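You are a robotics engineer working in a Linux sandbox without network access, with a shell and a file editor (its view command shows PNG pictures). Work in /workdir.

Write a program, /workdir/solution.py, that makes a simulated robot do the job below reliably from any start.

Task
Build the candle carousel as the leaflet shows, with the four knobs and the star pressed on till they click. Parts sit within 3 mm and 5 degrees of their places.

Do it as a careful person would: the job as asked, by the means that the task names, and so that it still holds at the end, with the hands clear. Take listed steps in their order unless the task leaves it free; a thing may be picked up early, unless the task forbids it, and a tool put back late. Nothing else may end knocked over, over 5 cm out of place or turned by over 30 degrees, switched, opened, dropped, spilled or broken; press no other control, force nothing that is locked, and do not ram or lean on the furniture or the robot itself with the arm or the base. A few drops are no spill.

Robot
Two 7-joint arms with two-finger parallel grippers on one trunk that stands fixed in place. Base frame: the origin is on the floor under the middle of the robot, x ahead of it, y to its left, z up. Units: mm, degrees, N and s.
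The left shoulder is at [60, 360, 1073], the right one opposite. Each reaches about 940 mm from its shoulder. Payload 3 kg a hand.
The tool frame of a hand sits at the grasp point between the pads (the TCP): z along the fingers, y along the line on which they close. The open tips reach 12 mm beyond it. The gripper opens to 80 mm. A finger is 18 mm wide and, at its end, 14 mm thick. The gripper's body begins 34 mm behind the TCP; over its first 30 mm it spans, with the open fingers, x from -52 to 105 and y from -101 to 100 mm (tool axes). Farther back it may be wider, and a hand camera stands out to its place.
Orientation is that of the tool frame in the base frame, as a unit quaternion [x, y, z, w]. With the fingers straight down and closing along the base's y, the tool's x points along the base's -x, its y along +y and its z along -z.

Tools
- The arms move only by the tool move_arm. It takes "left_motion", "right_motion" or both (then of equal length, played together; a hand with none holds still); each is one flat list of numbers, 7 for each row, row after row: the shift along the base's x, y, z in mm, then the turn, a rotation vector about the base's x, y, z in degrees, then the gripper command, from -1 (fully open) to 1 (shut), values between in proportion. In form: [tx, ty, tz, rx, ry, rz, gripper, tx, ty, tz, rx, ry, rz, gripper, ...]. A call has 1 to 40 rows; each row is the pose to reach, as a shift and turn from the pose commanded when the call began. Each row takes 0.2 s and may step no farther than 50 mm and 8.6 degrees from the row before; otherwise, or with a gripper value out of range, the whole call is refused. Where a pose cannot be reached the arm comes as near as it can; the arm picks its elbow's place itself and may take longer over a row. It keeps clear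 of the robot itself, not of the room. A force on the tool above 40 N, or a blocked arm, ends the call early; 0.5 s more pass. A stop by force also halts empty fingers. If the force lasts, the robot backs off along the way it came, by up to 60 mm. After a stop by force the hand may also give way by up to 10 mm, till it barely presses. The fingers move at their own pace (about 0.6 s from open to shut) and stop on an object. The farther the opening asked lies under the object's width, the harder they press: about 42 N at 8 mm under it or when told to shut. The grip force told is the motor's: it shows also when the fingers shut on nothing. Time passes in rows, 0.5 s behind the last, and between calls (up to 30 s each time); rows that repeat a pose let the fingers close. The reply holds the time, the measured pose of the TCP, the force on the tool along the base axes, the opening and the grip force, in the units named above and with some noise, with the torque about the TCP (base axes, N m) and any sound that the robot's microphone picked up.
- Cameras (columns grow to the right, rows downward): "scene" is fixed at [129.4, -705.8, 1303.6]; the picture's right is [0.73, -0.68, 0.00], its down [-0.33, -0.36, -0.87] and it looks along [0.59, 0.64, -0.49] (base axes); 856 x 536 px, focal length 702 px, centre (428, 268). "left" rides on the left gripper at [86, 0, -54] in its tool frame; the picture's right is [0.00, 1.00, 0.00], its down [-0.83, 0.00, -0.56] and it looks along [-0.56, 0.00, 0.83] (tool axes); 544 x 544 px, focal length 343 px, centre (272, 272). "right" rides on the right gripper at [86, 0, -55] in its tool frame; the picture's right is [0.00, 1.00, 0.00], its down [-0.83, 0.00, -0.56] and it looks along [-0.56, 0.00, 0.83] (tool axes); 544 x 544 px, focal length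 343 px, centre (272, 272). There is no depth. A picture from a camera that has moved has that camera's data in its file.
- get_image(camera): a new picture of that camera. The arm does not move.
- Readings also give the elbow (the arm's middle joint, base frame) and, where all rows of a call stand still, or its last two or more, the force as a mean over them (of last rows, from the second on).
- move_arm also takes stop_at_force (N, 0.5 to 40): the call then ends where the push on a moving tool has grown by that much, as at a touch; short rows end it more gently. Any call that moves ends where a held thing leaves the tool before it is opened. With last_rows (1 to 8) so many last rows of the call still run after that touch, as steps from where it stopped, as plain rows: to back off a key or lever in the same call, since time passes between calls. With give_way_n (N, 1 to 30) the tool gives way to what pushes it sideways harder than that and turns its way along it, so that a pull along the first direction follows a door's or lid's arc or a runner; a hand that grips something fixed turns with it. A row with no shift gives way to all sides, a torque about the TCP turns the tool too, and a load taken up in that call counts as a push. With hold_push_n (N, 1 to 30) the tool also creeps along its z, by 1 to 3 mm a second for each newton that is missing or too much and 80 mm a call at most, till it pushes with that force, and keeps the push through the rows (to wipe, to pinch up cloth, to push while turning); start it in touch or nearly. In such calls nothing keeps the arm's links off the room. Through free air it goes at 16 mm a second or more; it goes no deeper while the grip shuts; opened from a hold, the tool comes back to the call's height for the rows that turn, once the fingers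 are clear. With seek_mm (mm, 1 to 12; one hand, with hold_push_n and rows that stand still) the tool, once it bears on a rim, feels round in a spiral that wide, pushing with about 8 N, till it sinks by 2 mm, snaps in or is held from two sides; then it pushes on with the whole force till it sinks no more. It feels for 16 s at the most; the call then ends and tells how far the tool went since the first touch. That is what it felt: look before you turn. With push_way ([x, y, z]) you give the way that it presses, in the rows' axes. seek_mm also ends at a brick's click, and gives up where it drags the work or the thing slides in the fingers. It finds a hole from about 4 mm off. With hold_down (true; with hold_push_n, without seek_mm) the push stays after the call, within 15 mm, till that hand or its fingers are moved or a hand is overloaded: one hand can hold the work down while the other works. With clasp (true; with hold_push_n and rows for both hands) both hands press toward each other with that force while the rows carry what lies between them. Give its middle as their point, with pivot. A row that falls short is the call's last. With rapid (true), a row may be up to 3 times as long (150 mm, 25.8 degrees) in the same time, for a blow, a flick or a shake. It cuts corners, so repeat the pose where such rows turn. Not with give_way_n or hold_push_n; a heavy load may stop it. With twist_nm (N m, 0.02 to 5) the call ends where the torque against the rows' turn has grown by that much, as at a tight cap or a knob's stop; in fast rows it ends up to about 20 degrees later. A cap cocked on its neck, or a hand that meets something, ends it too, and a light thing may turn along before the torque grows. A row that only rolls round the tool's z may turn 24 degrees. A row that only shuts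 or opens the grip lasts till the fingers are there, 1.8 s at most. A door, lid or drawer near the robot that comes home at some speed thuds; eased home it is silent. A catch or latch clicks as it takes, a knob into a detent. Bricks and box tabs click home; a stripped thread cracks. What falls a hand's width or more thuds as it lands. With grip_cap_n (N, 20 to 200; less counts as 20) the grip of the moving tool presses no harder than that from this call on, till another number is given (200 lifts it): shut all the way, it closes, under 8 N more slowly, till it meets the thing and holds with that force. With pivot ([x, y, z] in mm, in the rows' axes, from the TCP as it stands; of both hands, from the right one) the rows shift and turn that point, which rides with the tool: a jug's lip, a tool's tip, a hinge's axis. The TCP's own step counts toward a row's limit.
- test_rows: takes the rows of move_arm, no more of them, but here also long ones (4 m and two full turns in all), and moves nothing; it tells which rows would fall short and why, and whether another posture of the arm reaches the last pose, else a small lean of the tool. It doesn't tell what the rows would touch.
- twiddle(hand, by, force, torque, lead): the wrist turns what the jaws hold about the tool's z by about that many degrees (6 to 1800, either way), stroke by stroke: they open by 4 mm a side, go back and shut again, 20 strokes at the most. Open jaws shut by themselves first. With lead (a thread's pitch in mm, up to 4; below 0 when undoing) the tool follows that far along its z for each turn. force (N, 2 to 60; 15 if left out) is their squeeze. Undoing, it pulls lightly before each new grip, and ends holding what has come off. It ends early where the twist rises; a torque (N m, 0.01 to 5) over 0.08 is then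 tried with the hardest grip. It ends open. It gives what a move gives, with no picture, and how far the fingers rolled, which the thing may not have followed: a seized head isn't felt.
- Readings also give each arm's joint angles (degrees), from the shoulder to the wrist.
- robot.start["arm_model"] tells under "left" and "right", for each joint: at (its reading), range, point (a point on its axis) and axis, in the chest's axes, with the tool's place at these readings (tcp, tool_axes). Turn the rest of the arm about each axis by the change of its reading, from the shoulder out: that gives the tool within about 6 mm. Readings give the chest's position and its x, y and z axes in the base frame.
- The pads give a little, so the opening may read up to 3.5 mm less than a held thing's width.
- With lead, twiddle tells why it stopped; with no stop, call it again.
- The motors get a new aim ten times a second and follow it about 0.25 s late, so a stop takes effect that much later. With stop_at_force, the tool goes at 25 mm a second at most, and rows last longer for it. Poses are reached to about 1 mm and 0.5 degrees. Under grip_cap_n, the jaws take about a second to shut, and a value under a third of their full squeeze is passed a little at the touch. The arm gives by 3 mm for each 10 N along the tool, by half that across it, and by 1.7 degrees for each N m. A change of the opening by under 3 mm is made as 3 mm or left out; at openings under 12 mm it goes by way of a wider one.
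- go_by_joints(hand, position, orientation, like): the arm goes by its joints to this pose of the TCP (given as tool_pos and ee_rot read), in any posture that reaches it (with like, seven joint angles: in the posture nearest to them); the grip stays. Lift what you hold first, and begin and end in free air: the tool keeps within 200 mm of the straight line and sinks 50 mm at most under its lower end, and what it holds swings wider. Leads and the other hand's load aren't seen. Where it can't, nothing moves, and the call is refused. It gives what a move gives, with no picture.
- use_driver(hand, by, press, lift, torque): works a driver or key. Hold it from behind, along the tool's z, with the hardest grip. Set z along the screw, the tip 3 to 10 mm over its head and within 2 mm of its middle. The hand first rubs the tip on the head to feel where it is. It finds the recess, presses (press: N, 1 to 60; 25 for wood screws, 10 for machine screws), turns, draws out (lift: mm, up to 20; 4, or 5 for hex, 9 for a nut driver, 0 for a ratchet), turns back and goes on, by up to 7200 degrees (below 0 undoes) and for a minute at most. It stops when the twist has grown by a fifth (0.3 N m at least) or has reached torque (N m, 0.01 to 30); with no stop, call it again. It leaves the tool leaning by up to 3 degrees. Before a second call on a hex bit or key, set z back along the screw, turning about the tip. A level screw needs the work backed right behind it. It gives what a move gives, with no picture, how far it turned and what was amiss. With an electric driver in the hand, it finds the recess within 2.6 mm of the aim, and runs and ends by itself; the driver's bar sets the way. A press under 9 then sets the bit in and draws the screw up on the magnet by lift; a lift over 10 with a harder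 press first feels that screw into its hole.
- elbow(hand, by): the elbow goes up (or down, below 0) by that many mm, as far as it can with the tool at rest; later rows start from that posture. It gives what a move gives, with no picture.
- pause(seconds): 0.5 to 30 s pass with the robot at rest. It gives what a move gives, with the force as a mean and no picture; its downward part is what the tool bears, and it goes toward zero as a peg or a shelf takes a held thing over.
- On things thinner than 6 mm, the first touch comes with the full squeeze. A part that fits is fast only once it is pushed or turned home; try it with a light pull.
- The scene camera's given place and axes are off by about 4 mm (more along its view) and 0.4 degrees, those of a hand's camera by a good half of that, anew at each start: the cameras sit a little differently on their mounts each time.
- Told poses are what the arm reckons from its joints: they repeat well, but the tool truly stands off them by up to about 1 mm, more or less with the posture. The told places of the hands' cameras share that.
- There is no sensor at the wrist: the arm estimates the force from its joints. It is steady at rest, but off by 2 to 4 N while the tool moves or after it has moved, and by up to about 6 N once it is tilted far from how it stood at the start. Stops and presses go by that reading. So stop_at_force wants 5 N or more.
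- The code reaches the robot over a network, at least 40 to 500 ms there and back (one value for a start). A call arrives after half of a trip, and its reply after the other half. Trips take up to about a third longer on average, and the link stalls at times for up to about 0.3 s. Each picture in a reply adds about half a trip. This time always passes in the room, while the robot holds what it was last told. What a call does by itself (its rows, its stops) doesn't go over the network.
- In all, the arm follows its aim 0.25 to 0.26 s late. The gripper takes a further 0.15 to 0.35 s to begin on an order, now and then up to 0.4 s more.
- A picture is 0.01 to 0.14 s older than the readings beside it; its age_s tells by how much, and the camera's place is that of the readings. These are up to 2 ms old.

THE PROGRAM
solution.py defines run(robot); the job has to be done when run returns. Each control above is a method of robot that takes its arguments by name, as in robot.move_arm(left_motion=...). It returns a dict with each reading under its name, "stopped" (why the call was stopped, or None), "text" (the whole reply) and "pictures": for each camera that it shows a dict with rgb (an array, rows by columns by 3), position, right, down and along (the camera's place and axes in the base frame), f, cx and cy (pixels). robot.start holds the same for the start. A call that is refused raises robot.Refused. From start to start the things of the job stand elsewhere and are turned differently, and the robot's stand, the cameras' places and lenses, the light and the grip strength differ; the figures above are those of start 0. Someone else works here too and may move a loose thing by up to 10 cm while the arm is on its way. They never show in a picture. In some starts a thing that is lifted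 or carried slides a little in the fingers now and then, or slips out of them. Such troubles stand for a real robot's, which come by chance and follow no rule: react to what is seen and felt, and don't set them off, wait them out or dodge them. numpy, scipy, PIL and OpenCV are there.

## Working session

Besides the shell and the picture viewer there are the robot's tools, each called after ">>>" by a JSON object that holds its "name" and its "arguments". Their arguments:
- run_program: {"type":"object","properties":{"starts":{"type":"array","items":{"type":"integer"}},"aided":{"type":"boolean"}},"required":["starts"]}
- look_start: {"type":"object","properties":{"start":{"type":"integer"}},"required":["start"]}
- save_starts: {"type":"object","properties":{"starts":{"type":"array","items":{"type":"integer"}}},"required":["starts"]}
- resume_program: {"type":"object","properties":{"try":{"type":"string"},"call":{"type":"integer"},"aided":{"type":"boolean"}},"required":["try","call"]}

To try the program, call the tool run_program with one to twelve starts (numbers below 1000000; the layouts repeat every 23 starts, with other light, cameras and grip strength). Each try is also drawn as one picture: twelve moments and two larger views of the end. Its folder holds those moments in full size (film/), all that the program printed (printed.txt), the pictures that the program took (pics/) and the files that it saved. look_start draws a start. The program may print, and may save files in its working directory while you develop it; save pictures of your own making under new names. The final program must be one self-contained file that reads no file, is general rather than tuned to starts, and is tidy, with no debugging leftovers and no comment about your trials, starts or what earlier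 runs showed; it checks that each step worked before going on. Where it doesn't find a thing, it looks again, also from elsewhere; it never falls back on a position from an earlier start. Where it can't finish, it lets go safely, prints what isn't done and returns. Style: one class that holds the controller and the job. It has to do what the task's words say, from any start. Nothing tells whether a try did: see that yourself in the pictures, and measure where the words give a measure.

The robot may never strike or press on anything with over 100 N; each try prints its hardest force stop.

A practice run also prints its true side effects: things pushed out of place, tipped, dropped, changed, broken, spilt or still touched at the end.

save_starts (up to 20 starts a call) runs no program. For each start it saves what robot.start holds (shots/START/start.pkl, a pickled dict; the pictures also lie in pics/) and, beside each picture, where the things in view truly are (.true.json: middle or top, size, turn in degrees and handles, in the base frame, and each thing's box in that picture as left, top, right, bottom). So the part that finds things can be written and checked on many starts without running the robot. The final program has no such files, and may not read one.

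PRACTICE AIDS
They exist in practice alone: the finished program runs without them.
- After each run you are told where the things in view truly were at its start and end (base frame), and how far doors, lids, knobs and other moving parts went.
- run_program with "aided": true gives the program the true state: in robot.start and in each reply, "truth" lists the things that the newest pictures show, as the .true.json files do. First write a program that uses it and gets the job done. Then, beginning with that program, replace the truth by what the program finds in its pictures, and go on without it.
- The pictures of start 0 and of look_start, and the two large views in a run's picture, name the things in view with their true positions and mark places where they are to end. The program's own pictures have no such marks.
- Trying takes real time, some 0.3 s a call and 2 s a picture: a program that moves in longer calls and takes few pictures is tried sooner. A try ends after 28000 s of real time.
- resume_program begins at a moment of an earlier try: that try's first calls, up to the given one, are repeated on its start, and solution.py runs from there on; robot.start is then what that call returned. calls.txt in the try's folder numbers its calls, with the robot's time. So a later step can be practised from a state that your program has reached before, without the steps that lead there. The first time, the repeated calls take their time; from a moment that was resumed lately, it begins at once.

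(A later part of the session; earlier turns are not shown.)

```bash
cd /workdir && sed -n 1,520p src/g_job.py
```

```text
# ---------------------------------------------------------------- the controller and the job

SEARCH_ORDER = ("turntable", "fan", "brace", "spindle", "pillar", "candle", "tree", "star", "knob")
SURVEYS = ([(570, 460, 0), (720, 460, -15), (720, 260, 0), (570, 260, 0), (570, 60, 10), (720, 60, 0)],
           [(540, 520, -35), (660, 560, -60), (700, 340, -50), (560, 180, 40), (690, 150, 50), (600, -20, 30)])
SEEN, SURE = 0.28, 0.45
REST_JOINTS = [0, -25, 0, 147, 0, 58, 0]


def among(thing, things):
    return any(thing is other for other in things)


class Carousel:
    """Finds the parts and puts them together with both arms."""

    def __init__(self, robot):
        self.robot, self.reading = robot, robot.start
        self.hands = [self.make_hand("left", 1), self.make_hand("right", -1)]
        self.shoulders = [hand.shoulder for hand in self.hands]
        self.things, self.holders, self.doubted, self.tried = [], [], [], []
        self.ground = Record(floor=np.full(MAP_SIZE[::-1], TABLE, np.float32), leaflet=None)
        self.base_in_reach, self.unchecked, self.snapped = False, [], False

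    def make_hand(self, name, side):
        start = self.robot.start
        hand = Record(name=name, side=side, opening=80.0, held=None, mount=None, balance=None,
                      rest=pose((450, 450 * side, 1050)) @ DOWN,
                      shoulder=np.add(start["chest position"], start["arm_model"][name]["point"][0]))
        hand.camera_offset = start["pictures"][name]["position"] - (self.tool(hand) @ CAMERA)[:3, 3]
        return hand

    # ------------------------------------------------------------ what stands where

    def all_of(self, kind):
        return [thing for thing in self.things if thing.kind == kind]

    def base(self):
        if not self.all_of("base"):
            raise RuntimeError("the base cannot be found")
        return self.all_of("base")[0]

    def seated(self, kind):
        return [thing for thing in self.all_of(kind) if thing.seat is not None]

    def placed(self, *without):
        return [(PARTS[thing.kind].shape, thing.pose) for thing in self.things if not among(thing, without)]

    def heights(self, *without):
        return height_map(self.ground.floor, self.placed(*without) + self.holders)

    def seat_pose(self, kind, seat):
        return (self.seated("turntable")[0] if kind == "tree" else self.base()).pose @ PARTS[kind].seats[seat]

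    def free_seats(self, kind):
        taken = [thing.seat for thing in self.seated(kind)]
        return [seat for seat in range(len(PARTS[kind].seats)) if seat not in taken]

    def carry_along(self, things, change):
        for thing in things:
            thing.pose = change @ thing.pose

    def assembly(self):
        return [thing for thing in self.things if thing.seat is not None]

    def forget(self, thing):
        self.things = [other for other in self.things if other is not thing]

    def doubt(self, thing, why):
        """Gives up a step because of a part, which then has to be found anew."""
        self.doubted.append(thing)
        raise RuntimeError(f"the {thing.kind} {why}")

    # ------------------------------------------------------------ moving

    def tool(self, hand):
        return pose(self.reading[hand.name + "_tool_pos"], Rotation.from_quat(self.reading[hand.name + "_ee_rot"]).as_matrix())

    def width(self, hand):
        return self.reading[hand.name + "_grip_width"]

    def off(self, hand, goal):
        return length(self.tool(hand)[:3, 3] - goal[:3, 3])

    def listen(self, reply):
        self.snapped |= any(sound in reply.get("heard", "") for sound in ("snap", "click"))

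    def follow(self, hand, tools, **guard):
        """Plays tool poses as rows. Tells whether it got through them without being stopped."""
        while tools:
            start, rows = self.tool(hand), []
            tools = between(start, tools[0], 45, 7.5) + tools[1:]
            for tool in tools[:40]:
                turn = turn_of(tool[:3, :3] @ start[:3, :3].T)
                if length(turn) > 100:
                    break
                rows += [*(tool[:3, 3] - start[:3, 3]), *turn, 1 - hand.opening / 40]
            self.reading = self.robot.move_arm(**{hand.name + "_motion": [float(value) for value in rows]}, **guard)
            self.listen(self.reading)
            if hand.held and self.width(hand) < 0.8:
                kind, hand.held = hand.held.kind, None
                raise RuntimeError(f"the {kind} slipped out of the hand")
            if self.reading["stopped"]:
                return False
            tools = tools[len(rows) // 7:]
        return True

    def slide(self, hand, goal, step=20.0, **guard):
        return self.follow(hand, between(self.tool(hand), goal, step, step / 3) + [goal], **guard)

    def feel_to(self, hand, goal, slow_from=12.0, force=7.0):
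        """Goes to a pose, slowly at the end, and stops at a touch. Tells whether it touched nothing."""
        way = between(self.tool(hand), goal, 1.25, 1.0)
        quick = max(len(way) - int(slow_from / 1.25), 0)
        return self.follow(hand, way[3:quick:4] + way[quick:] + [goal], stop_at_force=force)

    def rise(self, hand, height, step=12.0):
        self.slide(hand, shifted(self.tool(hand), height * UP), step)

    def set_opening(self, hand, opening):
        hand.opening = opening
        self.follow(hand, [self.tool(hand)] * 3)

    def bulk(self, hand):
        """Points on the hand and on what it holds, in the tool frame, with room for that to slide down."""
        points = hand_points(int(max(hand.opening, self.width(hand))))
        if not hand.held:
            return points
        skin = apply(hand.held.pose, PARTS[hand.held.kind].shape.skin)
        return np.vstack([points, skin, skin + (0, 0, 16)])

    def elbow_swing(self, hand):
        return abs(self.reading[hand.name + "_joint angles"][2])

    def transit(self, hand, goal):
        """Goes over everything to where the way down to a pose begins. Tells whether the arm got there."""
        way = route(hand.shoulder, self.heights(), self.tool(hand), goal, self.bulk(hand))
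        if not self.follow(hand, way + way[-1:]):
            raise RuntimeError(f"the {hand.name} arm was stopped on its way")
        return self.off(hand, way[-1]) < 4 and length(turn_of(inverse(way[-1]) @ self.tool(hand))) < 3

    def park(self, hand):
        """Takes a hand out of the way, in a plain posture: over many moves an arm wanders to where its joints run out."""
        there = self.off(hand, hand.rest) < 20 or self.transit(hand, hand.rest)
        if not there or self.elbow_swing(hand) > 20:
            self.reading = self.robot.go_by_joints(hand=hand.name, position=hand.rest[:3, 3].tolist(),
                                                   orientation=[0, 1, 0, 0], like=REST_JOINTS)

    def travel(self, hand, goal):
        """A transit for which the other hand first makes room. If it falls short, it is made anew from rest."""
        self.park(self.hands[1] if hand is self.hands[0] else self.hands[0])
        if not self.transit(hand, goal):
            self.park(hand)
            if not self.transit(hand, goal):
                raise RuntimeError(f"the {hand.name} arm did not reach its pose")
        if self.elbow_swing(hand) > 40:
            self.reading = self.robot.elbow(hand=hand.name, by=300)

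    # ------------------------------------------------------------ looking

    def picture(self, hand):
        reply = self.robot.get_image(camera=hand.name)
        self.listen(reply)
        return reply["pictures"][hand.name]

    def view_of(self, hand, picture):
        tool = shifted(told_pose(picture), -hand.camera_offset) @ inverse(CAMERA)
        view = make_view(picture, tool @ hand.mount, tool, self.width(hand))
        if hand.balance:
            add_colours(view, hand.balance)
        return view

    def look(self, hand):
        return self.view_of(hand, self.picture(hand))

    def survey(self, stations):
        """Views of the whole table. The first ones also give each camera's mount and colour cast."""
        views = []
        for hand in self.hands:
            hand.opening, pictures = 80.0, []
            for x, y, azimuth in stations:
                self.travel(hand, pose((x, hand.side * y + 30, 990)) @ hand_turn(hand.side * azimuth, 0))
                pictures.append(self.picture(hand))
            if hand.mount is None:
                hand.mount = camera_mount(pictures)
                hand.balance = colour_balance([self.view_of(hand, picture) for picture in pictures])
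            views += [self.view_of(hand, picture) for picture in pictures]
        return views

    def take_stock(self):
        """Checks the parts that are known and finds the others, with a second round of views if some are missing."""
        views, known = [], [thing for thing in self.things if thing.seat is None and not among(thing, self.doubted)]
        for stations in SURVEYS:
            views += self.survey(stations)
            self.ground, self.things = read_table(views, self.ground), self.assembly()
            self.find_base(views)
            self.things += known
            hosts = ["base"] + [PARTS[thing.kind].host for thing in self.assembly()]
            for thing in [thing for thing in self.things if thing.seat is None or thing.kind not in hosts]:
                if not self.still_there(thing, views):
                    self.forget(thing)
                    self.unchecked += [thing] * (thing.seat is not None)
            for thing in self.unchecked:
                if thing.seat in self.free_seats(thing.kind):
                    thing.pose = self.seat_pose(thing.kind, thing.seat)
                    self.check_seat(thing)
            for kind in SEARCH_ORDER:
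                self.add_found(kind, views)
            if all(len(self.all_of(kind)) >= len(PARTS[kind].seats) for kind in PARTS):
                break
        if not self.holders:
            self.holders = [(PARTS[thing.kind].holder, pose(thing.pose[:3, 3])) for thing in self.things
                            if PARTS[thing.kind].holder and thing.seat is None and thing.pose[2, 2] > 0.9]

    def still_there(self, thing, views):
        """Whether the views show a part where it was, or hide that place."""
        middle = apply(thing.pose, PARTS[thing.kind].shape.middle)
        result = measure(thing.kind, thing.pose, best_views(views, middle, 4), beside(self.placed(thing), middle))
        return result.share > 0.22 or result.seen < 60

    def find_base(self, views):
        """Finds the base, and with it whatever has been put on it."""
        starts = [where for _, where in search("base", (0,), views, (), *SEARCH_BOX, 2)]
        last, load, results = self.base().pose if self.things else np.eye(4), self.placed()[1:], []
        for start in starts + [last] * bool(self.things):
            start = max(start @ turns_about(4), key=lambda turned: turned[:3, 0] @ last[:3, 0])
            others = [(shape, start @ inverse(last) @ where) for shape, where in load]
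            results.append(measure("base", start, best_views(views, start[:3, 3], 4), others))
        best = max(results, key=lambda result: result.score, default=None)
        if best and best.share > 0.22:
            self.things = self.things or [Record(kind="base", pose=last, seat=0)]
            self.carry_along(self.things, best.pose @ inverse(last))

    def add_found(self, kind, views):
        """Parts that come in holders are looked for upright first."""
        this = PARTS[kind]
        for tilts in dict.fromkeys([(0,) if this.holder else this.tilts, this.tilts]):
            lacking = len(this.seats) - len(self.all_of(kind))
            if lacking > 0:
                found = find(kind, tilts, views, self.placed(), self.ground, lacking)
                found.sort(key=lambda result: sum(length((result.pose - thing.pose)[:3, 3]) < 20 for thing in self.doubted)
                           - result.trust)
                self.things += [Record(kind=kind, pose=result.pose, seat=None) for result in found[:lacking]]

    def look_at(self, point):
        """Two close views of a point, by the hand that gets them best."""
        top, views = self.heights(), []
        options = [(outlooks(hand.shoulder, top, point), hand) for hand in self.hands]
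        best, hand = min(options, key=lambda option: option[0].cost)
        hand.opening = 80.0
        for tool in sorted(best.tools, key=lambda tool: self.off(hand, tool)):
            self.travel(hand, tool)
            views.append(self.look(hand))
        return views

    def inspect(self, thing):
        """Measures a loose part from close by. Where the views leave doubt, they are searched around its place."""
        kind, this = thing.kind, PARTS[thing.kind]
        for _ in range(3):
            middle = apply(thing.pose, this.shape.middle)
            views, others = self.look_at(middle), self.placed(thing)
            result = measure_closely(kind, thing.pose, views, others, self.ground.floor)
            if result.share < SURE and thing.seat is None:
                box = box_around(middle, 110 if result.share < SEEN else 35)
                found = [measure_closely(kind, option.pose, views, others, self.ground.floor)
                         for option in find(kind, this.tilts, views, others, self.ground, 1, box)[:1] if option.trust > 0.9]
                result = max([result] + found, key=lambda option: option.share)
            if result.share < SEEN:
                break
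            where = rested(this.shape, result.pose, self.ground.floor) if this.topples else result.pose
            self.carry_along(self.assembly() if kind == "base" else [thing], where @ inverse(thing.pose))
            if length(apply(where, this.shape.middle) - middle) < 30:
                return
        self.doubt(thing, "is not where it was")

    def measure_held(self, hand, view):
        """Corrects where the held part sits between the pads, where it may have slid or swung.
        Tells whether it was seen there."""
        held, this = hand.held, PARTS[hand.held.kind]
        across, results = view.tool[:3, 1], []
        for slid, swung in product((0, 5, 10, 15, 21), (0, -12, 12)):
            start = shifted(view.tool @ pose(turn=(0, swung, 0)) @ held.pose, -slid * UP)
            axes = np.column_stack([unit(np.cross(across, start[:3, 2])), across, start[:3, 2]])
            result = fit(this.shape, start, [view], (1.5, 0.3, 2.5, 0.5, 4, 3 if this.period else 0.01), (),
                         (7, 4, 2, 1.0), apply(inverse(start), view.tool[:3, 3]), axes)
            results.append((result.score - (0.03 * result.seen if slid or swung else 0), result))
        result = max(results, key=lambda pair: pair[0])[1]
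        if result.share > SEEN:
            held.pose = inverse(view.tool) @ result.pose
            view.blockers.append((this.shape, result.pose))
        return result.share > SEEN

    def follow_base(self, view):
        """Follows the base, and all that is on it, if a view shows it shifted a little."""
        base, shape, others = self.base(), PARTS["base"].shape, self.placed(self.base())
        rough = max((fit(shape, level(base.pose, yaw), [view], (5, 5, 0.02, 0.01, 0.01, 5), others, (reach, 5, 2.5))
                     for yaw, reach in ((0, 5), (0, 16), (-5, 12), (5, 12))), key=lambda option: option.score)
        result = fit(shape, rough.pose, [view], (3, 3, 3, 0.01, 0.01, 2), others, (6, 3, 1.8, 1.0))
        if result.share > SEEN:
            self.carry_along(self.assembly(), level(result.pose) @ inverse(base.pose))
        return result.share > SEEN or result.seen < 300

    def shift_of(self, group, frame, views):
        """How views show a group of seated parts to be shifted, and turned about the spindle."""
        spins = group[0].kind in ("turntable", "fan")
        shape = make_shape(*[moved(piece, inverse(frame) @ thing.pose)
                             for thing in group for piece in PARTS[thing.kind].shape.pieces])
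        result = max((fit(shape, frame @ standing((0, 0, 0), yaw), views, (0.8, 0.8, 0.5, 0.5, 0.5, 6 if spins else 0.7),
                          self.placed(*group), pivot=(0, 0, 0)) for yaw in (range(-27, 28, 9) if spins else (0,))),
                     key=lambda option: option.score)
        return result.pose @ inverse(frame) if result.share > SEEN else np.eye(4)

    def follow_turntable(self, views):
        group = self.seated("turntable") + self.seated("tree")
        self.carry_along(group, self.shift_of(group, group[0].pose, views))

    def measure_seat(self, kind, seat, view):
        """The seat's pose as its host shows it."""
        if not self.follow_base(view):
            raise RuntimeError("the base is not where it was")
        hosts = self.seated(PARTS[kind].host)
        if kind == "tree":
            self.follow_turntable([view])
        if hosts[0].kind in ("base", "turntable"):
            return self.seat_pose(kind, seat)
        frame = hosts[0].pose if len(hosts) == 1 else self.base().pose
        return self.shift_of(hosts, frame, [view]) @ self.seat_pose(kind, seat)

    def stands_at(self, thing, views):
        """How far above its seat the views show a part, or None if it is not there. Its turn is taken from them."""
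        if thing.kind == "tree":
            self.follow_turntable(views)
        this, others = PARTS[thing.kind], self.placed(thing)
        starts = [(height, 0) for height in np.arange(0, min(this.entry, 21), 4)]
        starts += [(0, yaw) for yaw in range(12, this.period if this.yaws > 4 else 0, 12)]
        results = []
        for height, yaw in starts:
            result = fit(this.shape, thing.pose @ standing(height * UP, yaw), views,
                         (2, 2, 2, 1.5, 1.5, 8 if this.period else 0.01), others, (7, 4, 2, 1.0))
            results.append((result.score - (0.03 * result.seen if height else 0), result))
        result = max(results, key=lambda pair: pair[0])[1]
        error = inverse(thing.pose) @ result.pose
        if result.share < SEEN or length(error[:2, 3]) > 6 or angle(error[:3, 2], UP) > 7:
            return None
        thing.pose = thing.pose @ standing((0, 0, 0), heading(error[:3, 0]))
        return error[2, 3]

    # ------------------------------------------------------------ taking and placing

    def pick(self, thing, move):
        """Takes a part, after a last look from right above it. For a lying part the fingers feel for the floor."""
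        hand, shape = self.hands[move.arm], PARTS[thing.kind].shape
        hand.opening, grasp = move.style.opening, move.start @ move.style.grasp
        self.travel(hand, shifted(grasp, 20 * UP))
        centre = apply(inverse(thing.pose), grasp[:3, 3])
        result = fit(shape, thing.pose, [self.look(hand)], (1, 1, 0.1, 0.3, 0.3, 0.3), self.placed(thing), pivot=centre)
        shift = apply(result.pose, centre) - grasp[:3, 3]
        if result.seen > 80 and (result.share < SEEN * 0.7 or length(shift) > 6):
            self.doubt(thing, "has been moved")
        if result.share > SEEN:
            grasp = shifted(grasp, grasp[:3, 1] * (shift @ grasp[:3, 1]))
        self.feel_to(hand, shifted(grasp, -4 * move.style.lying * UP), force=6)
        if self.short_of(hand, grasp) > 3:
            self.doubt(thing, "cannot be got at")
        self.set_opening(hand, 0.0)
        if not -2.6 < self.width(hand) - move.style.width < 2.5:
            self.doubt(thing, "did not come between the fingers")
        self.forget(thing)
        where = inverse(shifted(grasp, self.short_of(hand, grasp) * UP)) @ grasp @ inverse(move.style.grasp)
        hand.held = Record(kind=thing.kind, pose=where, move=move)
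        return hand

    def let_go(self, hand):
        """Opens the fingers and tells where that leaves the part."""
        held, hand.held = hand.held, None
        where = self.tool(hand) @ held.pose
        self.set_opening(hand, held.move.style.opening)
        return where

    def set_down(self, hand, goal):
        kind = hand.held.kind
        self.travel(hand, shifted(goal @ inverse(hand.held.pose), 10 * UP))
        self.measure_held(hand, self.look(hand))
        self.feel_to(hand, shifted(goal @ inverse(hand.held.pose), -1.0 * UP), force=6.0)
        where = self.let_go(hand)
        if angle(where[:3, 2], UP) < 25:
            where = pose(where[:3, 3], swing(where[:3, 2], UP)) @ pose(turn=where[:3, :3])
        self.things.append(Record(kind=kind, pose=where, seat=None))
        self.rise(hand, 40)

    def tool_for(self, hand, seat_pose, like):
        """The tool pose that puts the held part on a seat, turned about as in the pose like."""
        yaws = PARTS[hand.held.kind].yaws
        yaw = heading((inverse(seat_pose) @ like @ hand.held.pose)[:3, 0])
        return seat_pose @ standing((0, 0, 0), yaw if yaws > 4 else round(yaw / 90) * 90) @ inverse(hand.held.pose)

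    def short_of(self, hand, tool):
        return self.tool(hand)[2, 3] - tool[2, 3]

    def push(self, hand, *forces):
        """Pushes straight down with each force in turn, unless the part has snapped in."""
        for force in forces:
            if not self.snapped:
                bearing = max(self.reading[hand.name + "_force"][2], 0)
                self.feel_to(hand, shifted(self.tool(hand), -(force + 10) * UP), slow_from=50, force=max(force - bearing, 5))

    def insert(self, hand, move):
        """Puts the held part on its seat, with a new look at both before each try."""
        kind, this = hand.held.kind, PARTS[hand.held.kind]
        tool, caught = move.goal @ inverse(hand.held.pose), 16 if kind == "brace" else this.entry - 4.5
        self.travel(hand, shifted(tool, (this.entry + 28) * UP))
        for attempt in range(4):
            self.feel_to(hand, shifted(tool, (this.entry + (16 if attempt else 28)) * UP), slow_from=0)
            view = self.look(hand)
            if not self.measure_held(hand, view):
                raise RuntimeError(f"the {kind} has turned in the hand")
            tool = self.tool_for(hand, self.measure_seat(kind, move.seat, view), tool)
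            if side_room(room_over(self.heights()), spread([tool], hand_points(move.style.opening)))[0] < 0:
                raise RuntimeError(f"the {kind} has slid too far in the hand")
            self.feel_to(hand, shifted(tool, (this.entry + 7) * UP), slow_from=0)
            self.feel_to(hand, shifted(tool, -4 * UP), slow_from=min(this.entry + 12, 45))
            if self.short_of(hand, tool) > min(caught, 9.5) and not self.snapped:
                self.follow(hand, [self.tool(hand)] * 2, hold_push_n=12, push_way=[0, 0, -1], seek_mm=4)
            if self.short_of(hand, tool) < caught:
                return self.push(hand, *(() if this.clicks and move.style.lying else this.pushes))
            self.rise(hand, 18)
        raise RuntimeError(f"the {kind} does not go on")

    def seat_part(self, hand, move):
        """Brings the held part home and makes sure that it is."""
        thing = Record(kind=hand.held.kind, pose=move.goal, seat=move.seat, clicked=False)
        self.unchecked.append(thing)
        self.snapped = False
        self.insert(hand, move)
        seat = self.seat_pose(thing.kind, thing.seat)
        thing.pose = seat @ standing((0, 0, 0), heading((inverse(seat) @ self.let_go(hand))[:3, 0]))
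        self.rise(hand, 45)
        view, expected, thing.clicked = self.look(hand), self.base().pose, self.snapped
        self.follow_base(view)
        self.carry_along([thing], self.base().pose @ inverse(expected))
        if not self.check_seat(thing, [view]):
            raise RuntimeError(f"the {thing.kind} is not in its seat")

    def check_seat(self, thing, views=()):
        """Whether a part is in the seat that it was brought to. It gets a push where it is not quite home."""
        this = PARTS[thing.kind]
        self.things.append(thing)
        height = self.stands_at(thing, views) if views else None
        if height is None or height > 2.5:
            height = self.stands_at(thing, self.look_at(apply(thing.pose, this.shape.middle)))
        if height is None:
            self.forget(thing)
            return False
        self.unchecked = [other for other in self.unchecked if (other.kind, other.seat) != (thing.kind, thing.seat)]
        if this.lying and (height > 2.5 or this.clicks and not thing.clicked):
            self.press_on_top(thing, height)
        return True

    def press_on_top(self, thing, height):
        """Presses a part into its seat with the tips of the shut fingers."""
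        this = PARTS[thing.kind]
        top = apply(thing.pose, (this.shape.skin[:, 2].max() + max(height, 0)) * UP)
        tools = np.array([pose(top) @ hand_turn(azimuth, tilt) @ pose((0, 0, -12))
                          for azimuth, tilt in product(range(0, 360, 15), (0, 10, 20))])
        cost = effort(self.shoulders, room_over(self.heights(thing)), tools, 0)
        arm, best = np.unravel_index(cost.argmin(), cost.shape)
        if cost.min() < np.inf:
            hand = self.hands[arm]
            hand.opening, self.snapped = 0.0, False
            self.travel(hand, shifted(tools[best], 15 * UP))
            self.feel_to(hand, shifted(tools[best], -6 * UP), slow_from=20)
            self.push(hand, 20, 30)
            self.rise(hand, 25)
            thing.clicked = self.snapped

    # ------------------------------------------------------------ the job

    def spots_for(self, thing, top):
        """Free places to set a part down, outside the lane of the base."""
        base, bare = self.base().pose[:3, 3], self.ground.bare & (top == self.ground.floor)
        bare[cells(base - (0, 125, 0))[0]:cells(base + (0, 125, 0))[0]] = False
        return free_spots(bare, top, PARTS[thing.kind].shape.radius * 0.6, (620, base[1]), 20)

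    def plan_for(self, thing):
        top = self.heights(thing)
        return plan(thing.kind, thing.pose, self.seat_goals(thing.kind), self.spots_for(thing, top), self.shoulders,
                    room_over(top, self.tried))

    def seat_goals(self, kind):
        """Goals in the free seats. Those behind the others, as seen from the arm, are cheaper."""
        shoulder = self.shoulders[0 if kind == "tree" else 1]
        away = {seat: length(self.seat_pose(kind, seat)[:2, 3] - shoulder[:2]) for seat in self.free_seats(kind)}
        return [(self.seat_pose(kind, seat) @ turn, (max(away.values()) - away[seat]) / 20, seat)
                for seat in away for turn in turns_about(PARTS[kind].yaws)]

    def shove(self, thing):
        """Pushes a part that the fingers cannot get round into the open."""
        push = plan_shove(thing.kind, thing.pose, self.ground.table, self.shoulders,
                          room_over(self.heights(thing), self.tried))
        if push.cost == np.inf:
            raise RuntimeError(f"there is no way to take the {thing.kind}")
        hand = self.hands[push.arm]
        hand.opening = 0.0
        self.tried.append(push.tool)
        self.travel(hand, shifted(push.tool, 20 * UP))
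        if self.feel_to(hand, push.tool, force=6):
            self.feel_to(hand, shifted(push.tool, push.shift), slow_from=50, force=8)
            thing.pose = shifted(thing.pose, 0.8 * (self.tool(hand) - push.tool)[:3, 3] * (1, 1, 0))
        self.rise(hand, 30)

    def carry_out(self, thing, move):
        if move.cost == np.inf:
            return self.shove(thing)
        self.tried.append(move.start @ move.style.grasp)
        hand = self.pick(thing, move)
        self.tried.append(move.goal @ move.style.grasp)
        self.rise(hand, 22, 5.0)
        if move.seat is None:
```

```bash
cd /workdir && sed -n 520,640p src/g_job.py; cat src/f_room.py
```

```text
        if move.seat is None:
            self.set_down(hand, move.goal)
        else:
            self.seat_part(hand, move)
            self.tried = []

    def advance(self, kind):
        """Brings one part of a kind into its seat, or a step nearer to it."""
        loose = [thing for thing in self.all_of(kind) if thing.seat is None]
        if not loose:
            raise RuntimeError(f"a {kind} cannot be found")
        if len(loose) > 1:
            loose.sort(key=lambda thing: self.plan_for(thing).cost)
        self.inspect(loose[0])
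        self.carry_out(loose[0], self.plan_for(loose[0]))

    def working_place(self):
        """A place for the base near the table's front edge and clear of the mats."""
        place = self.base().pose[:3, 3]
        rows, columns = np.nonzero(depth_in(self.ground.table & (self.ground.floor == TABLE)) > 107)
        options = np.vstack([place_of(rows, columns), place[:2]])
        cost = abs(options[:, 0] - 640) + abs(options[:, 1] - place[1]) * 2
        return np.r_[options[cost.argmin()], place[2]]

    def clear_lane(self, goal):
        """Sets aside the parts that lie on the base or in its way."""
        lane = np.linspace(self.base().pose[:2, 3], goal[:2], 12)
        for thing in [thing for thing in self.things if PARTS[thing.kind].topples]:
            points = apply(thing.pose, PARTS[thing.kind].shape.skin)
            if np.linalg.norm(points[:, None, :2] - lane, axis=2).min() < 107:
                self.inspect(thing)
                top = self.heights(thing)
                goals = parking(thing.kind, self.spots_for(thing, top))
                self.carry_out(thing, best_moves(thing.kind, [thing.pose], goals, self.shoulders, room_over(top))[0])

    def draw_base_near(self):
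        """Slides the base toward the table's front edge, so that both arms reach all round it."""
        base, goal = self.base(), self.working_place()
        self.clear_lane(goal)
        if length(goal - base.pose[:3, 3]) > 15:
            self.inspect(base)
            goals = [(pose(goal, base.pose[:3, :3]) @ turn, 0, 0) for turn in turns_about(4)]
            move = best_moves("base", [base.pose], goals, self.shoulders, room_over(self.heights(base)))[0]
            if move.cost < np.inf:
                hand = self.pick(base, move)
                self.rise(hand, 1.5)
                self.feel_to(hand, shifted(self.tool(hand), (goal - base.pose[:3, 3]) * (1, 1, 0)), force=12)
                self.feel_to(hand, shifted(self.tool(hand), -2 * UP))
                where = self.let_go(hand)
                base.pose = level(where)
                self.things.insert(0, base)
                self.rise(hand, 30)
        self.inspect(base)
        self.base_in_reach = True

    def free_hands(self):
        """Puts back what a hand still holds, and opens fingers that are shut."""
        for hand in self.hands:
            if hand.held:
                self.set_down(hand, hand.held.move.start)
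            elif hand.opening == 0:
                self.set_opening(hand, min(self.width(hand) + 12, 80))
                self.rise(hand, 30)

    def unfinished(self):
        return [kind for kind in PARTS if self.free_seats(kind)]

    def next_step(self, in_doubt):
        if in_doubt:
            self.free_hands()
            self.take_stock()
        if not self.base_in_reach:
            self.draw_base_near()
        if self.unfinished():
            self.advance(self.unfinished()[0])

    def attempt(self, step, *arguments):
        """Runs a step and tells whether it got through."""
        try:
            step(*arguments)
        except (RuntimeError, ValueError, self.robot.Refused) as hitch:
            print("Hitch:", hitch)
            return False
        return True

    def build(self):
        """Works through the leaflet. After a hitch it takes stock again; it gives up where many tries bring nothing."""
        tries, went_well = np.zeros(1 + sum(len(this.seats) for this in PARTS.values()), int), False
        while self.unfinished() and tries[len(self.assembly())] < 10:
            tries[len(self.assembly())] += 1
            went_well = self.attempt(self.next_step, not went_well)
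        self.attempt(self.free_hands)
        for hand in self.hands:
            self.attempt(self.park, hand)
        undone = self.unfinished() + [f"{thing.kind} (no click heard)" for thing in self.assembly()
                                      if PARTS[thing.kind].clicks and not thing.clicked]
        print("Not done: " + ", ".join(undone) if undone else "The carousel is built.")


def run(robot):
    Carousel(robot).build()


# ---------------------------------------------------------------- the table as a map of heights

MAP_LOW, MAP_STEP, MAP_SIZE = np.array([400.0, -780.0]), 1.5, np.array([500, 1100])


def cells(points):
    """Row and column in the map."""
    index = np.clip(np.round((points[..., :2] - MAP_LOW) / MAP_STEP).astype(np.int32), 0, MAP_SIZE - 1)
    return index[..., 1], index[..., 0]


def disc(radius):
    return cv2.getStructuringElement(cv2.MORPH_ELLIPSE, (2 * int(radius / MAP_STEP) + 1,) * 2)


def depth_in(mask):
    return np.minimum(cv2.distanceTransform(mask.astype(np.uint8), cv2.DIST_L2, 5), 200) * MAP_STEP


def place_of(rows, columns):
    return MAP_LOW + MAP_STEP * np.stack([columns, rows], -1)


def level(where, yaw=0.0):
    """A pose stood flat on the table, and turned by yaw."""
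    return standing((*where[:2, 3], TABLE), heading(where[:3, 0]) + yaw)


def read_table(views, before):
    """The heights of mats, risers and leaflet, where mats and table lie bare, and the area of the table.
    The leaflet is read only once, before parts that are put up in front of it can hide it."""
    def layer(colour, height, least=0.5):
        return (colour_volume(views, (), colour, (*MAP_LOW, height), (*MAP_SIZE, 1), MAP_STEP)[0] > least).astype(np.uint8)

    def large(mask, area=15000):
        outlines = cv2.findContours(mask, cv2.RETR_EXTERNAL, cv2.CHAIN_APPROX_SIMPLE)[0]
        return [outline for outline in outlines if cv2.contourArea(outline) * MAP_STEP ** 2 > area]

    blue = cv2.morphologyEx(layer("blue", TABLE + MAT), cv2.MORPH_OPEN, disc(4))
    wood = cv2.morphologyEx(layer("table", TABLE, 0.4), cv2.MORPH_OPEN, disc(6))
    mats, table = np.zeros_like(blue), np.zeros_like(blue)
    for outline in large(cv2.morphologyEx(blue, cv2.MORPH_CLOSE, disc(16))):
        cv2.fillConvexPoly(mats, np.round(cv2.boxPoints(cv2.minAreaRect(outline))).astype(np.int32), 1)
    for outline in large(cv2.morphologyEx(wood | mats, cv2.MORPH_CLOSE, disc(8))):
        cv2.fillConvexPoly(table, cv2.convexHull(outline), 1)
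    risers = cv2.morphologyEx(layer("table", TABLE + 2 * MAT) * (depth_in(mats) > 6), cv2.MORPH_OPEN, disc(3))
    risers = cv2.drawContours(np.zeros_like(mats), large(risers, 480), -1, 1, cv2.FILLED)
    floor = TABLE + MAT * (mats + cv2.dilate(risers, disc(2)))

    white = cv2.morphologyEx(layer("white", TABLE + 2), cv2.MORPH_OPEN, disc(4))
    white[:, :cells(np.array([860.0, 0.0]))[1]] = 0
    behind = np.cumsum(np.maximum.accumulate(cv2.dilate(white, np.ones((21, 3), np.uint8)), axis=1), axis=1)
    leaflet = TABLE + np.minimum(2.2 * MAP_STEP * behind, 210)
    leaflet = leaflet if before.leaflet is None else before.leaflet
    return Record(floor=np.maximum(floor, leaflet).astype(np.float32), leaflet=leaflet, table=table > 0,
                  bare=np.where(mats, blue, wood * (depth_in(1 - mats) > 4)) > 0)


def height_map(floor, placed):
    """The floor with (shape, pose) pairs on it. What overhangs counts as solid down to the floor."""
    top = floor.copy()
    for shape, where in placed:
        points = apply(where, np.vstack([shape.skin, shape.point]))
        np.maximum.at(top, cells(points), points[:, 2].astype(np.float32))
    return cv2.morphologyEx(top, cv2.MORPH_CLOSE, np.ones((7, 7), np.uint8))


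def free_spots(bare, top, radius, near, most):
    """Places on bare mat or table with room for a part, spread out, the nearest first."""
    rows, columns = np.nonzero(depth_in(bare) > radius + 12)
    places, spots = np.column_stack([place_of(rows, columns), top[rows, columns]]), []
    while len(places) and len(spots) < most:
        spots.append(places[np.linalg.norm(places[:, :2] - near, axis=1).argmin()])
        places = places[np.linalg.norm(places - spots[-1], axis=1) > 45]
    return spots


# ---------------------------------------------------------------- room and reach for the hand

def frustum(near, far, step):
    """Points on a block between two rectangles (x from, x to, y from, y to, z), without its far face."""
    near, far, points = np.array(near, float), np.array(far, float), []
    for share in np.linspace(0, 1, int(abs(far[4] - near[4]) / step) + 2):
        x0, x1, y0, y1, z = near + share * (far - near)
        xs, ys = (np.linspace(a, b, int((b - a) / step) + 2) for a, b in ((x0, x1), (y0, y1)))
        points += [(x, y, z) for x in xs for y in ys if not share or x in (xs[0], xs[-1]) or y in (ys[0], ys[-1])]
    return np.array(points)


@lru_cache(None)
def hand_points(opening):
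    """Points on the fingers, the gripper's body, its camera and the wrist, in the tool frame."""
    finger = np.vstack([frustum((-10, 10, 0, 14, 12), (-10, 10, 0, 15, -7), 4),
                        frustum((-10, 10, 7, 15, -7), (-11, 11, 7, 27, -33), 5)]) + (0, opening / 2, 0)
    wrist = [(*radius * toward(a)[:2], z) for z, radius in zip(range(-100, -260, -14), [46] * 4 + [60] * 8)
             for a in range(0, 360, 12)]
    return np.vstack([finger, finger * (1, -1, 1), wrist,
                      frustum((-22, 22, -101, 101, -33), (-33, 33, -103, 103, -100), 7),
                      frustum((-53, -22, -16, 16, -45), (-53, -22, -16, 16, -90), 6),
                      frustum((70, 90, -22, 22, -43), (70, 106, -22, 22, -58), 6),
                      frustum((26, 106, -22, 22, -58), (26, 100, -22, 22, -90), 7)]).astype(np.float32)


def spread(tools, points):
    """The points at each of many poses."""
    tools = np.asarray(tools, np.float32)
    return points.astype(np.float32) @ tools[:, :3, :3].transpose(0, 2, 1) + tools[:, None, :3, 3]


def arm_points(shoulder, tools):
    """For each tool pose, points on the underside of the wrist's housing and the forearm, with the elbow up."""
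    z = tools[:, :3, 2]
    bend = tools[:, :3, 3] - 207 * z
    back = unit(unit(shoulder - bend) + 0.45 * UP)
    across = unit(np.cross(z, back))
    centres = [bend + 88 * np.cross(across, z) + aside * across + behind * back
               for aside, behind in ((-70, 0), (0, 0), (70, 0), (0, 110), (70, 110), (0, 220))]
    bowl = [radius * toward(azimuth) - depth * UP for radius, depth, step in ((0, 66, 360), (28, 58, 45), (55, 38, 24))
            for azimuth in range(0, 360, step)]
    return (np.stack(centres, 1)[:, :, None] + bowl).reshape(len(tools), -1, 3)


def room_over(top, shunned=()):
    """A height map with, for levels 3 mm apart, the sideways gap (in quarter mm) to whatever stands higher.
    shunned: tool poses that should not be used again if there are others."""
    gaps = [cv2.convertScaleAbs(depth_in(top <= TABLE + 1 + 3 * k), alpha=4) for k in range(75)]
    return Record(top=top, gaps=np.array(gaps), shunned=shunned)


def side_room(room, world):
    """For each set of points, the gap between them and whatever stands higher than they do."""
    rows, columns = cells(world)
    above = (world[..., 2] - room.top[rows, columns]).min(1) > 0.6
    levels = np.clip(np.ceil((world[..., 2] - TABLE - 1) / 3).astype(np.int32), 0, len(room.gaps) - 1)
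    return above * (room.gaps[levels, rows, columns].min(1) / 4 - 1)


def hand_turn(azimuth, tilt):
    """The fingers point along the azimuth, tilted from straight down; above 0 the camera is underneath."""
    return pose(turn=(0, 0, azimuth)) @ pose(turn=(0, -tilt, 0)) @ DOWN


def wrist_of(shoulder, tools):
    """For tool poses: how far the wrist is from the shoulder, and how far the hand is twisted outward."""
    x, z, place = tools[..., :3, 0], tools[..., :3, 2], tools[..., :3, 3] - shoulder
    flange = place - 207 * z
    stretch = np.linalg.norm(flange - 88 * unit(flange - (flange * z).sum(-1, keepdims=True) * z), axis=-1)
    level = x + x[..., 2:] / (1.001 - z[..., 2:]) * (z - UP)
    twist = np.degrees(np.arctan2(-level[..., 1], -level[..., 0]) - np.arctan2(flange[..., 1], flange[..., 0]))
    return stretch, wrap(-np.sign(shoulder[1]) * twist - 45) + 45


def strain(shoulder, tools):
    """How awkward tool poses are for an arm: 0 at ease, infinite out of its reach."""
    stretch, twist = wrist_of(shoulder, tools)
    outward = (tools[..., :2, 2] * unit(tools[..., :2, 3] - shoulder[:2])).sum(-1)
    cost = (np.maximum(stretch - 675, 0) / 20) ** 2 + (np.maximum(abs(twist - 20) - 30, 0) / 110) ** 2
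    cost += 4 * (1 + tools[..., 2, 2])
    return np.where((stretch < 712) & (abs(twist - 45) < 150) & (outward < 0.68) & (tools[..., 2, 2] < -0.15), cost, np.inf)


def tightness(gap):
    return np.where(gap > 1.5, (np.maximum(11 - gap, 0) / 5) ** 2, np.inf)


def effort(shoulders, room, tools, opening):
    """For each arm and tool pose, how awkward and how tight it is."""
    cost = np.array([strain(shoulder, tools) for shoulder in shoulders])
    gap = np.where(np.isfinite(cost).any(0), np.inf, 0)
    for points in (hand_points(opening)[::9], hand_points(opening)):
        live = gap > 1.5
        if live.any():
            gap[live] = side_room(room, spread(tools[live], points))
    cost += tightness(gap)
    for shoulder, arm_cost in zip(shoulders, cost):
        live = np.isfinite(arm_cost)
        if live.any():
            arm_cost[live] += tightness(side_room(room, arm_points(shoulder, tools[live])) / 3 - 3)
    for tool in room.shunned:
        cost += 2 * (np.linalg.norm((tools - tool) * (100, 100, 100, 2), axis=(1, 2)) < 45)
    return cost


def between(a, b, step, turn_step=7.5):
    """Poses on the straight way from a to b, without a."""
    turn = turn_of(b[:3, :3] @ a[:3, :3].T)
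    count = int(max(length(b[:3, 3] - a[:3, 3]) / step, length(turn) / turn_step)) + 1
    return [pose(a[:3, 3] + share * (b[:3, 3] - a[:3, 3]), pose(turn=share * turn)[:3, :3] @ a[:3, :3])
            for share in np.arange(1, count + 1) / count]


def swept(shoulder, a, b):
    """Poses from a to b that twist the hand the way round that the wrist allows."""
    leans = [swing(-UP, end[:3, 2]) for end in (a, b)]
    first, last = (heading(-(pose(turn=-lean) @ end)[:3, 0]) for lean, end in zip(leans, (a, b)))
    twist = -np.sign(shoulder[1]) * (wrist_of(shoulder, b)[1] - wrist_of(shoulder, a)[1])
    twist += wrap(last - first - twist)
    count = int(max(length(b[:3, 3] - a[:3, 3]) / 30, (abs(twist) + length(leans[1] - leans[0])) / 7.5)) + 1
    return [pose(a[:3, 3] + share * (b[:3, 3] - a[:3, 3]), leans[0] + share * (leans[1] - leans[0]))
            @ hand_turn(first + share * twist, 0) for share in np.linspace(0, 1, count + 1)]


def lifts(shoulder, top, tools, points, margin=14.0):
    """How far each tool pose has to rise for the points and the arm to pass over everything."""
    world = np.concatenate([spread(tools, points), arm_points(shoulder, tools)], axis=1)
    return np.maximum((cv2.dilate(top, disc(margin + 4))[cells(world)] - world[..., 2]).max(1) + margin, 0)


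def route(shoulder, top, a, b, points):
    """A way from a that first rises, then sinks, and passes over everything. It ends over b if b is not in the clear."""
    tools = np.array(swept(shoulder, a, b))
    need = lifts(shoulder, top, tools, points) + tools[:, 2, 3]
    end = pose((*b[:2, 3], need[-1]), b[:3, :3])
    need = ndimage.maximum_filter1d(need, 3)
    tools[:, 2, 3] = np.minimum(np.maximum.accumulate(need), np.maximum.accumulate(need[::-1])[::-1])
    stops = [a, tools[0], *tools, tools[-1], end]
    return [tool for here, there in zip(stops, stops[1:]) for tool in between(here, there, 36, 7.6)]


def outlooks(shoulder, top, point):
    """Two poses from which an arm's camera sees a point well from different sides, and their cost."""
    tools = np.array([pose(point) @ hand_turn(azimuth, tilt) @ pose((0, 0, -65))
                      for azimuth, tilt in product(range(0, 360, 15), (-20, 0, 12, 24, 36))])
    rise = lifts(shoulder, top, tools, hand_points(80))
    tools[:, 2, 3] += rise
    eyes = unit((tools @ CAMERA)[:, :3, 3] - point)
    sight = point + eyes[:, None] * np.arange(30, 150, 4.0)[:, None]
    blocked = (cv2.dilate(top, disc(7))[cells(sight)] > sight[..., 2]).any(1)
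    cost = strain(shoulder, tools) + rise / 25 + 5 * blocked
    pairs = cost[:, None] + cost + np.where(eyes @ eyes.T < 0.8, 0, 20)
    return Record(cost=pairs.min(), tools=tools[list(np.unravel_index(pairs.argmin(), pairs.shape))])


# ---------------------------------------------------------------- choosing grasps

TILTS = (-45, -32, -20, -10, 0, 10, 18, 25, 30, 34)


@lru_cache(None)
def turns_about(count):
    return np.array([standing((0, 0, 0), 360 * k / count) for k in range(count)])


def grasp_styles(kind, where):
    """The ways to hold a part as it rests: the tool in the part's frame, and the turns of the part that suit it too."""
    this, tipped = PARTS[kind], angle(where[:3, 2], UP)
    upright = tipped < 45 or not this.lying
    hold = this.upright if upright else this.lying
    rolled = heading(where[2]) - 90 if this.period else 0
    frame = pose(hold.at) if upright else standing(hold.at, rolled) @ pose(turn=(-tipped, 0, 0))
    styles = []
    for azimuth, tilt, dip in product(hold.azimuths, TILTS, hold.dips):
        turn = hand_turn(azimuth, tilt)
        grasp = frame @ shifted(turn, (12 * abs(turn[2, 2]) + 10 * abs(turn[2, 0]) - dip) * UP)
        for gap in (8.0, 4.5):
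            opening = int(hold.width + 2 * gap)
            if distance(this.shape, apply(grasp, hand_points(opening))).min() > 0.7:
                styles.append(Record(grasp=grasp, width=hold.width, opening=opening, turns=turns_about(hold.turns),
                                     lying=not upright, cost=(gap < 8) + 0.3 * (hold.dips[0] - dip)))
    return styles


def best_moves(kind, starts, goals, shoulders, room):
    """For each of some starts that rest alike, the cheapest move to one of the goals, each a (pose, price, note)."""
    best = [Record(cost=np.inf) for _ in starts]
    if not (starts and goals):
        return best
    ends, prices = np.array([goal[0] for goal in goals]), np.array([goal[1] for goal in goals])
    for style in grasp_styles(kind, starts[0]):
        turned = np.array(starts)[:, None] @ style.turns
        picks = effort(shoulders, room, turned.reshape(-1, 4, 4) @ style.grasp, style.opening).reshape(-1, *turned.shape[:2])
        if not np.isfinite(picks).any():
            continue
        puts = effort(shoulders, room, ends @ style.grasp, style.opening) + prices
        for arm, i in np.ndindex(picks.shape[:2]):
            cost = style.cost + picks[arm, i].min() + puts[arm].min()
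            if cost < best[i].cost:
                goal, _, seat = goals[puts[arm].argmin()]
                best[i] = Record(cost=cost, arm=arm, style=style, start=turned[i, picks[arm, i].argmin()], goal=goal, seat=seat)
    return best


def set_downs(kind, rests, onward, leans, turns):
    """Goals for setting a part down on its way, priced by the onward move. It may be let go leaning a little."""
    shape = PARTS[kind].shape
    return [(shifted(rest @ turn @ resting(shape, lean), drop * UP), move.cost + 4 + lean / 10 + drop / 2, None)
            for rest, move in zip(rests, onward) if move.cost < np.inf
            for turn, lean, drop in product(turns_about(turns), leans, (0, 3.5, 7) if kind == "knob" else (0, 3.5))]


def parking(kind, spots):
    """Goals for setting a part aside, upright if it can be."""
    this, free = PARTS[kind], [Record(cost=0)] * len(spots)
    return (set_downs(kind, [standing(spot) for spot in spots], free, {0, this.topples}, 24)
            + set_downs(kind, [standing(spot) for spot in spots[::2]], free, {this.tilts[len(this.tilts) // 2]}, 12))


def cheapest(options):
    return min(options, key=lambda option: option.cost)


def plan(kind, start, goals, spots, shoulders, room):
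    """The next move for a part: to one of the goals, or else to a spot from which it gets there more easily."""
    def best(ends):
        return best_moves(kind, [start], ends, shoulders, room)[0]

    def by_way_of(rests, leans, turns):
        return set_downs(kind, rests, best_moves(kind, rests, goals, shoulders, room), leans, turns)

    this, move, stands = PARTS[kind], best(goals), []
    if move.cost > 7 and this.topples is not None:
        stands = by_way_of([standing(spot) for spot in spots], {0, this.topples / 2, this.topples}, 24)
        move = cheapest([move, best(stands)])
    if move.cost > 10 and this.lying:
        goals, flat = goals + stands[::5], resting(this.shape, this.tilts[len(this.tilts) // 2])
        rests = [standing(spot, yaw) @ flat for spot in spots[::3] for yaw in range(0, 360, 30)]
        move = cheapest([move, best(by_way_of(rests, {0}, 1))])
    return move


def plan_shove(kind, start, table, shoulders, room):
    """A push with the shut fingers that gets a part out of a corner: the arm, the first tool pose and the shift."""
    skin, inland = apply(start, PARTS[kind].shape.skin), depth_in(table)
    middle, low, high, options = skin.mean(0), skin[:, 2].min(), skin[:, 2].max(), [Record(cost=np.inf)]
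    for azimuth in range(0, 360, 15):
        way = toward(azimuth)
        path = skin + way * np.arange(10, 36, 5)[:, None, None] + 2 * UP
        if (room.top[cells(path)] > path[..., 2]).any() or inland[cells(path[-1])].min() < 25:
            continue
        behind = middle + way * (((skin - middle) @ way).min() - 19)
        tools = np.array([pose((*(behind + aside * toward(azimuth + 90))[:2], height + 12)) @ hand_turn(azimuth + turn, 0)
                          for height, aside, turn in product((low + 3, middle[2], high - 5), (0, -6, 6), range(0, 360, 90))])
        cost = np.max([effort(shoulders, room, pose(gone * way) @ tools, 0) for gone in (0, 12, 24, 36)], axis=0)
        cost += (tools[:, 2, 3] - low) / 10 + np.linalg.norm((tools[:, :3, 3] - behind)[:, :2], axis=1) / 6
        arm, best = np.unravel_index(cost.argmin(), cost.shape)
        cost = cost[arm, best] - min(side_room(room, path[-1:])[0], 30) / 5
        options.append(Record(cost=cost, arm=arm, tool=tools[best], shift=36 * way))
    return cheapest(options)
```

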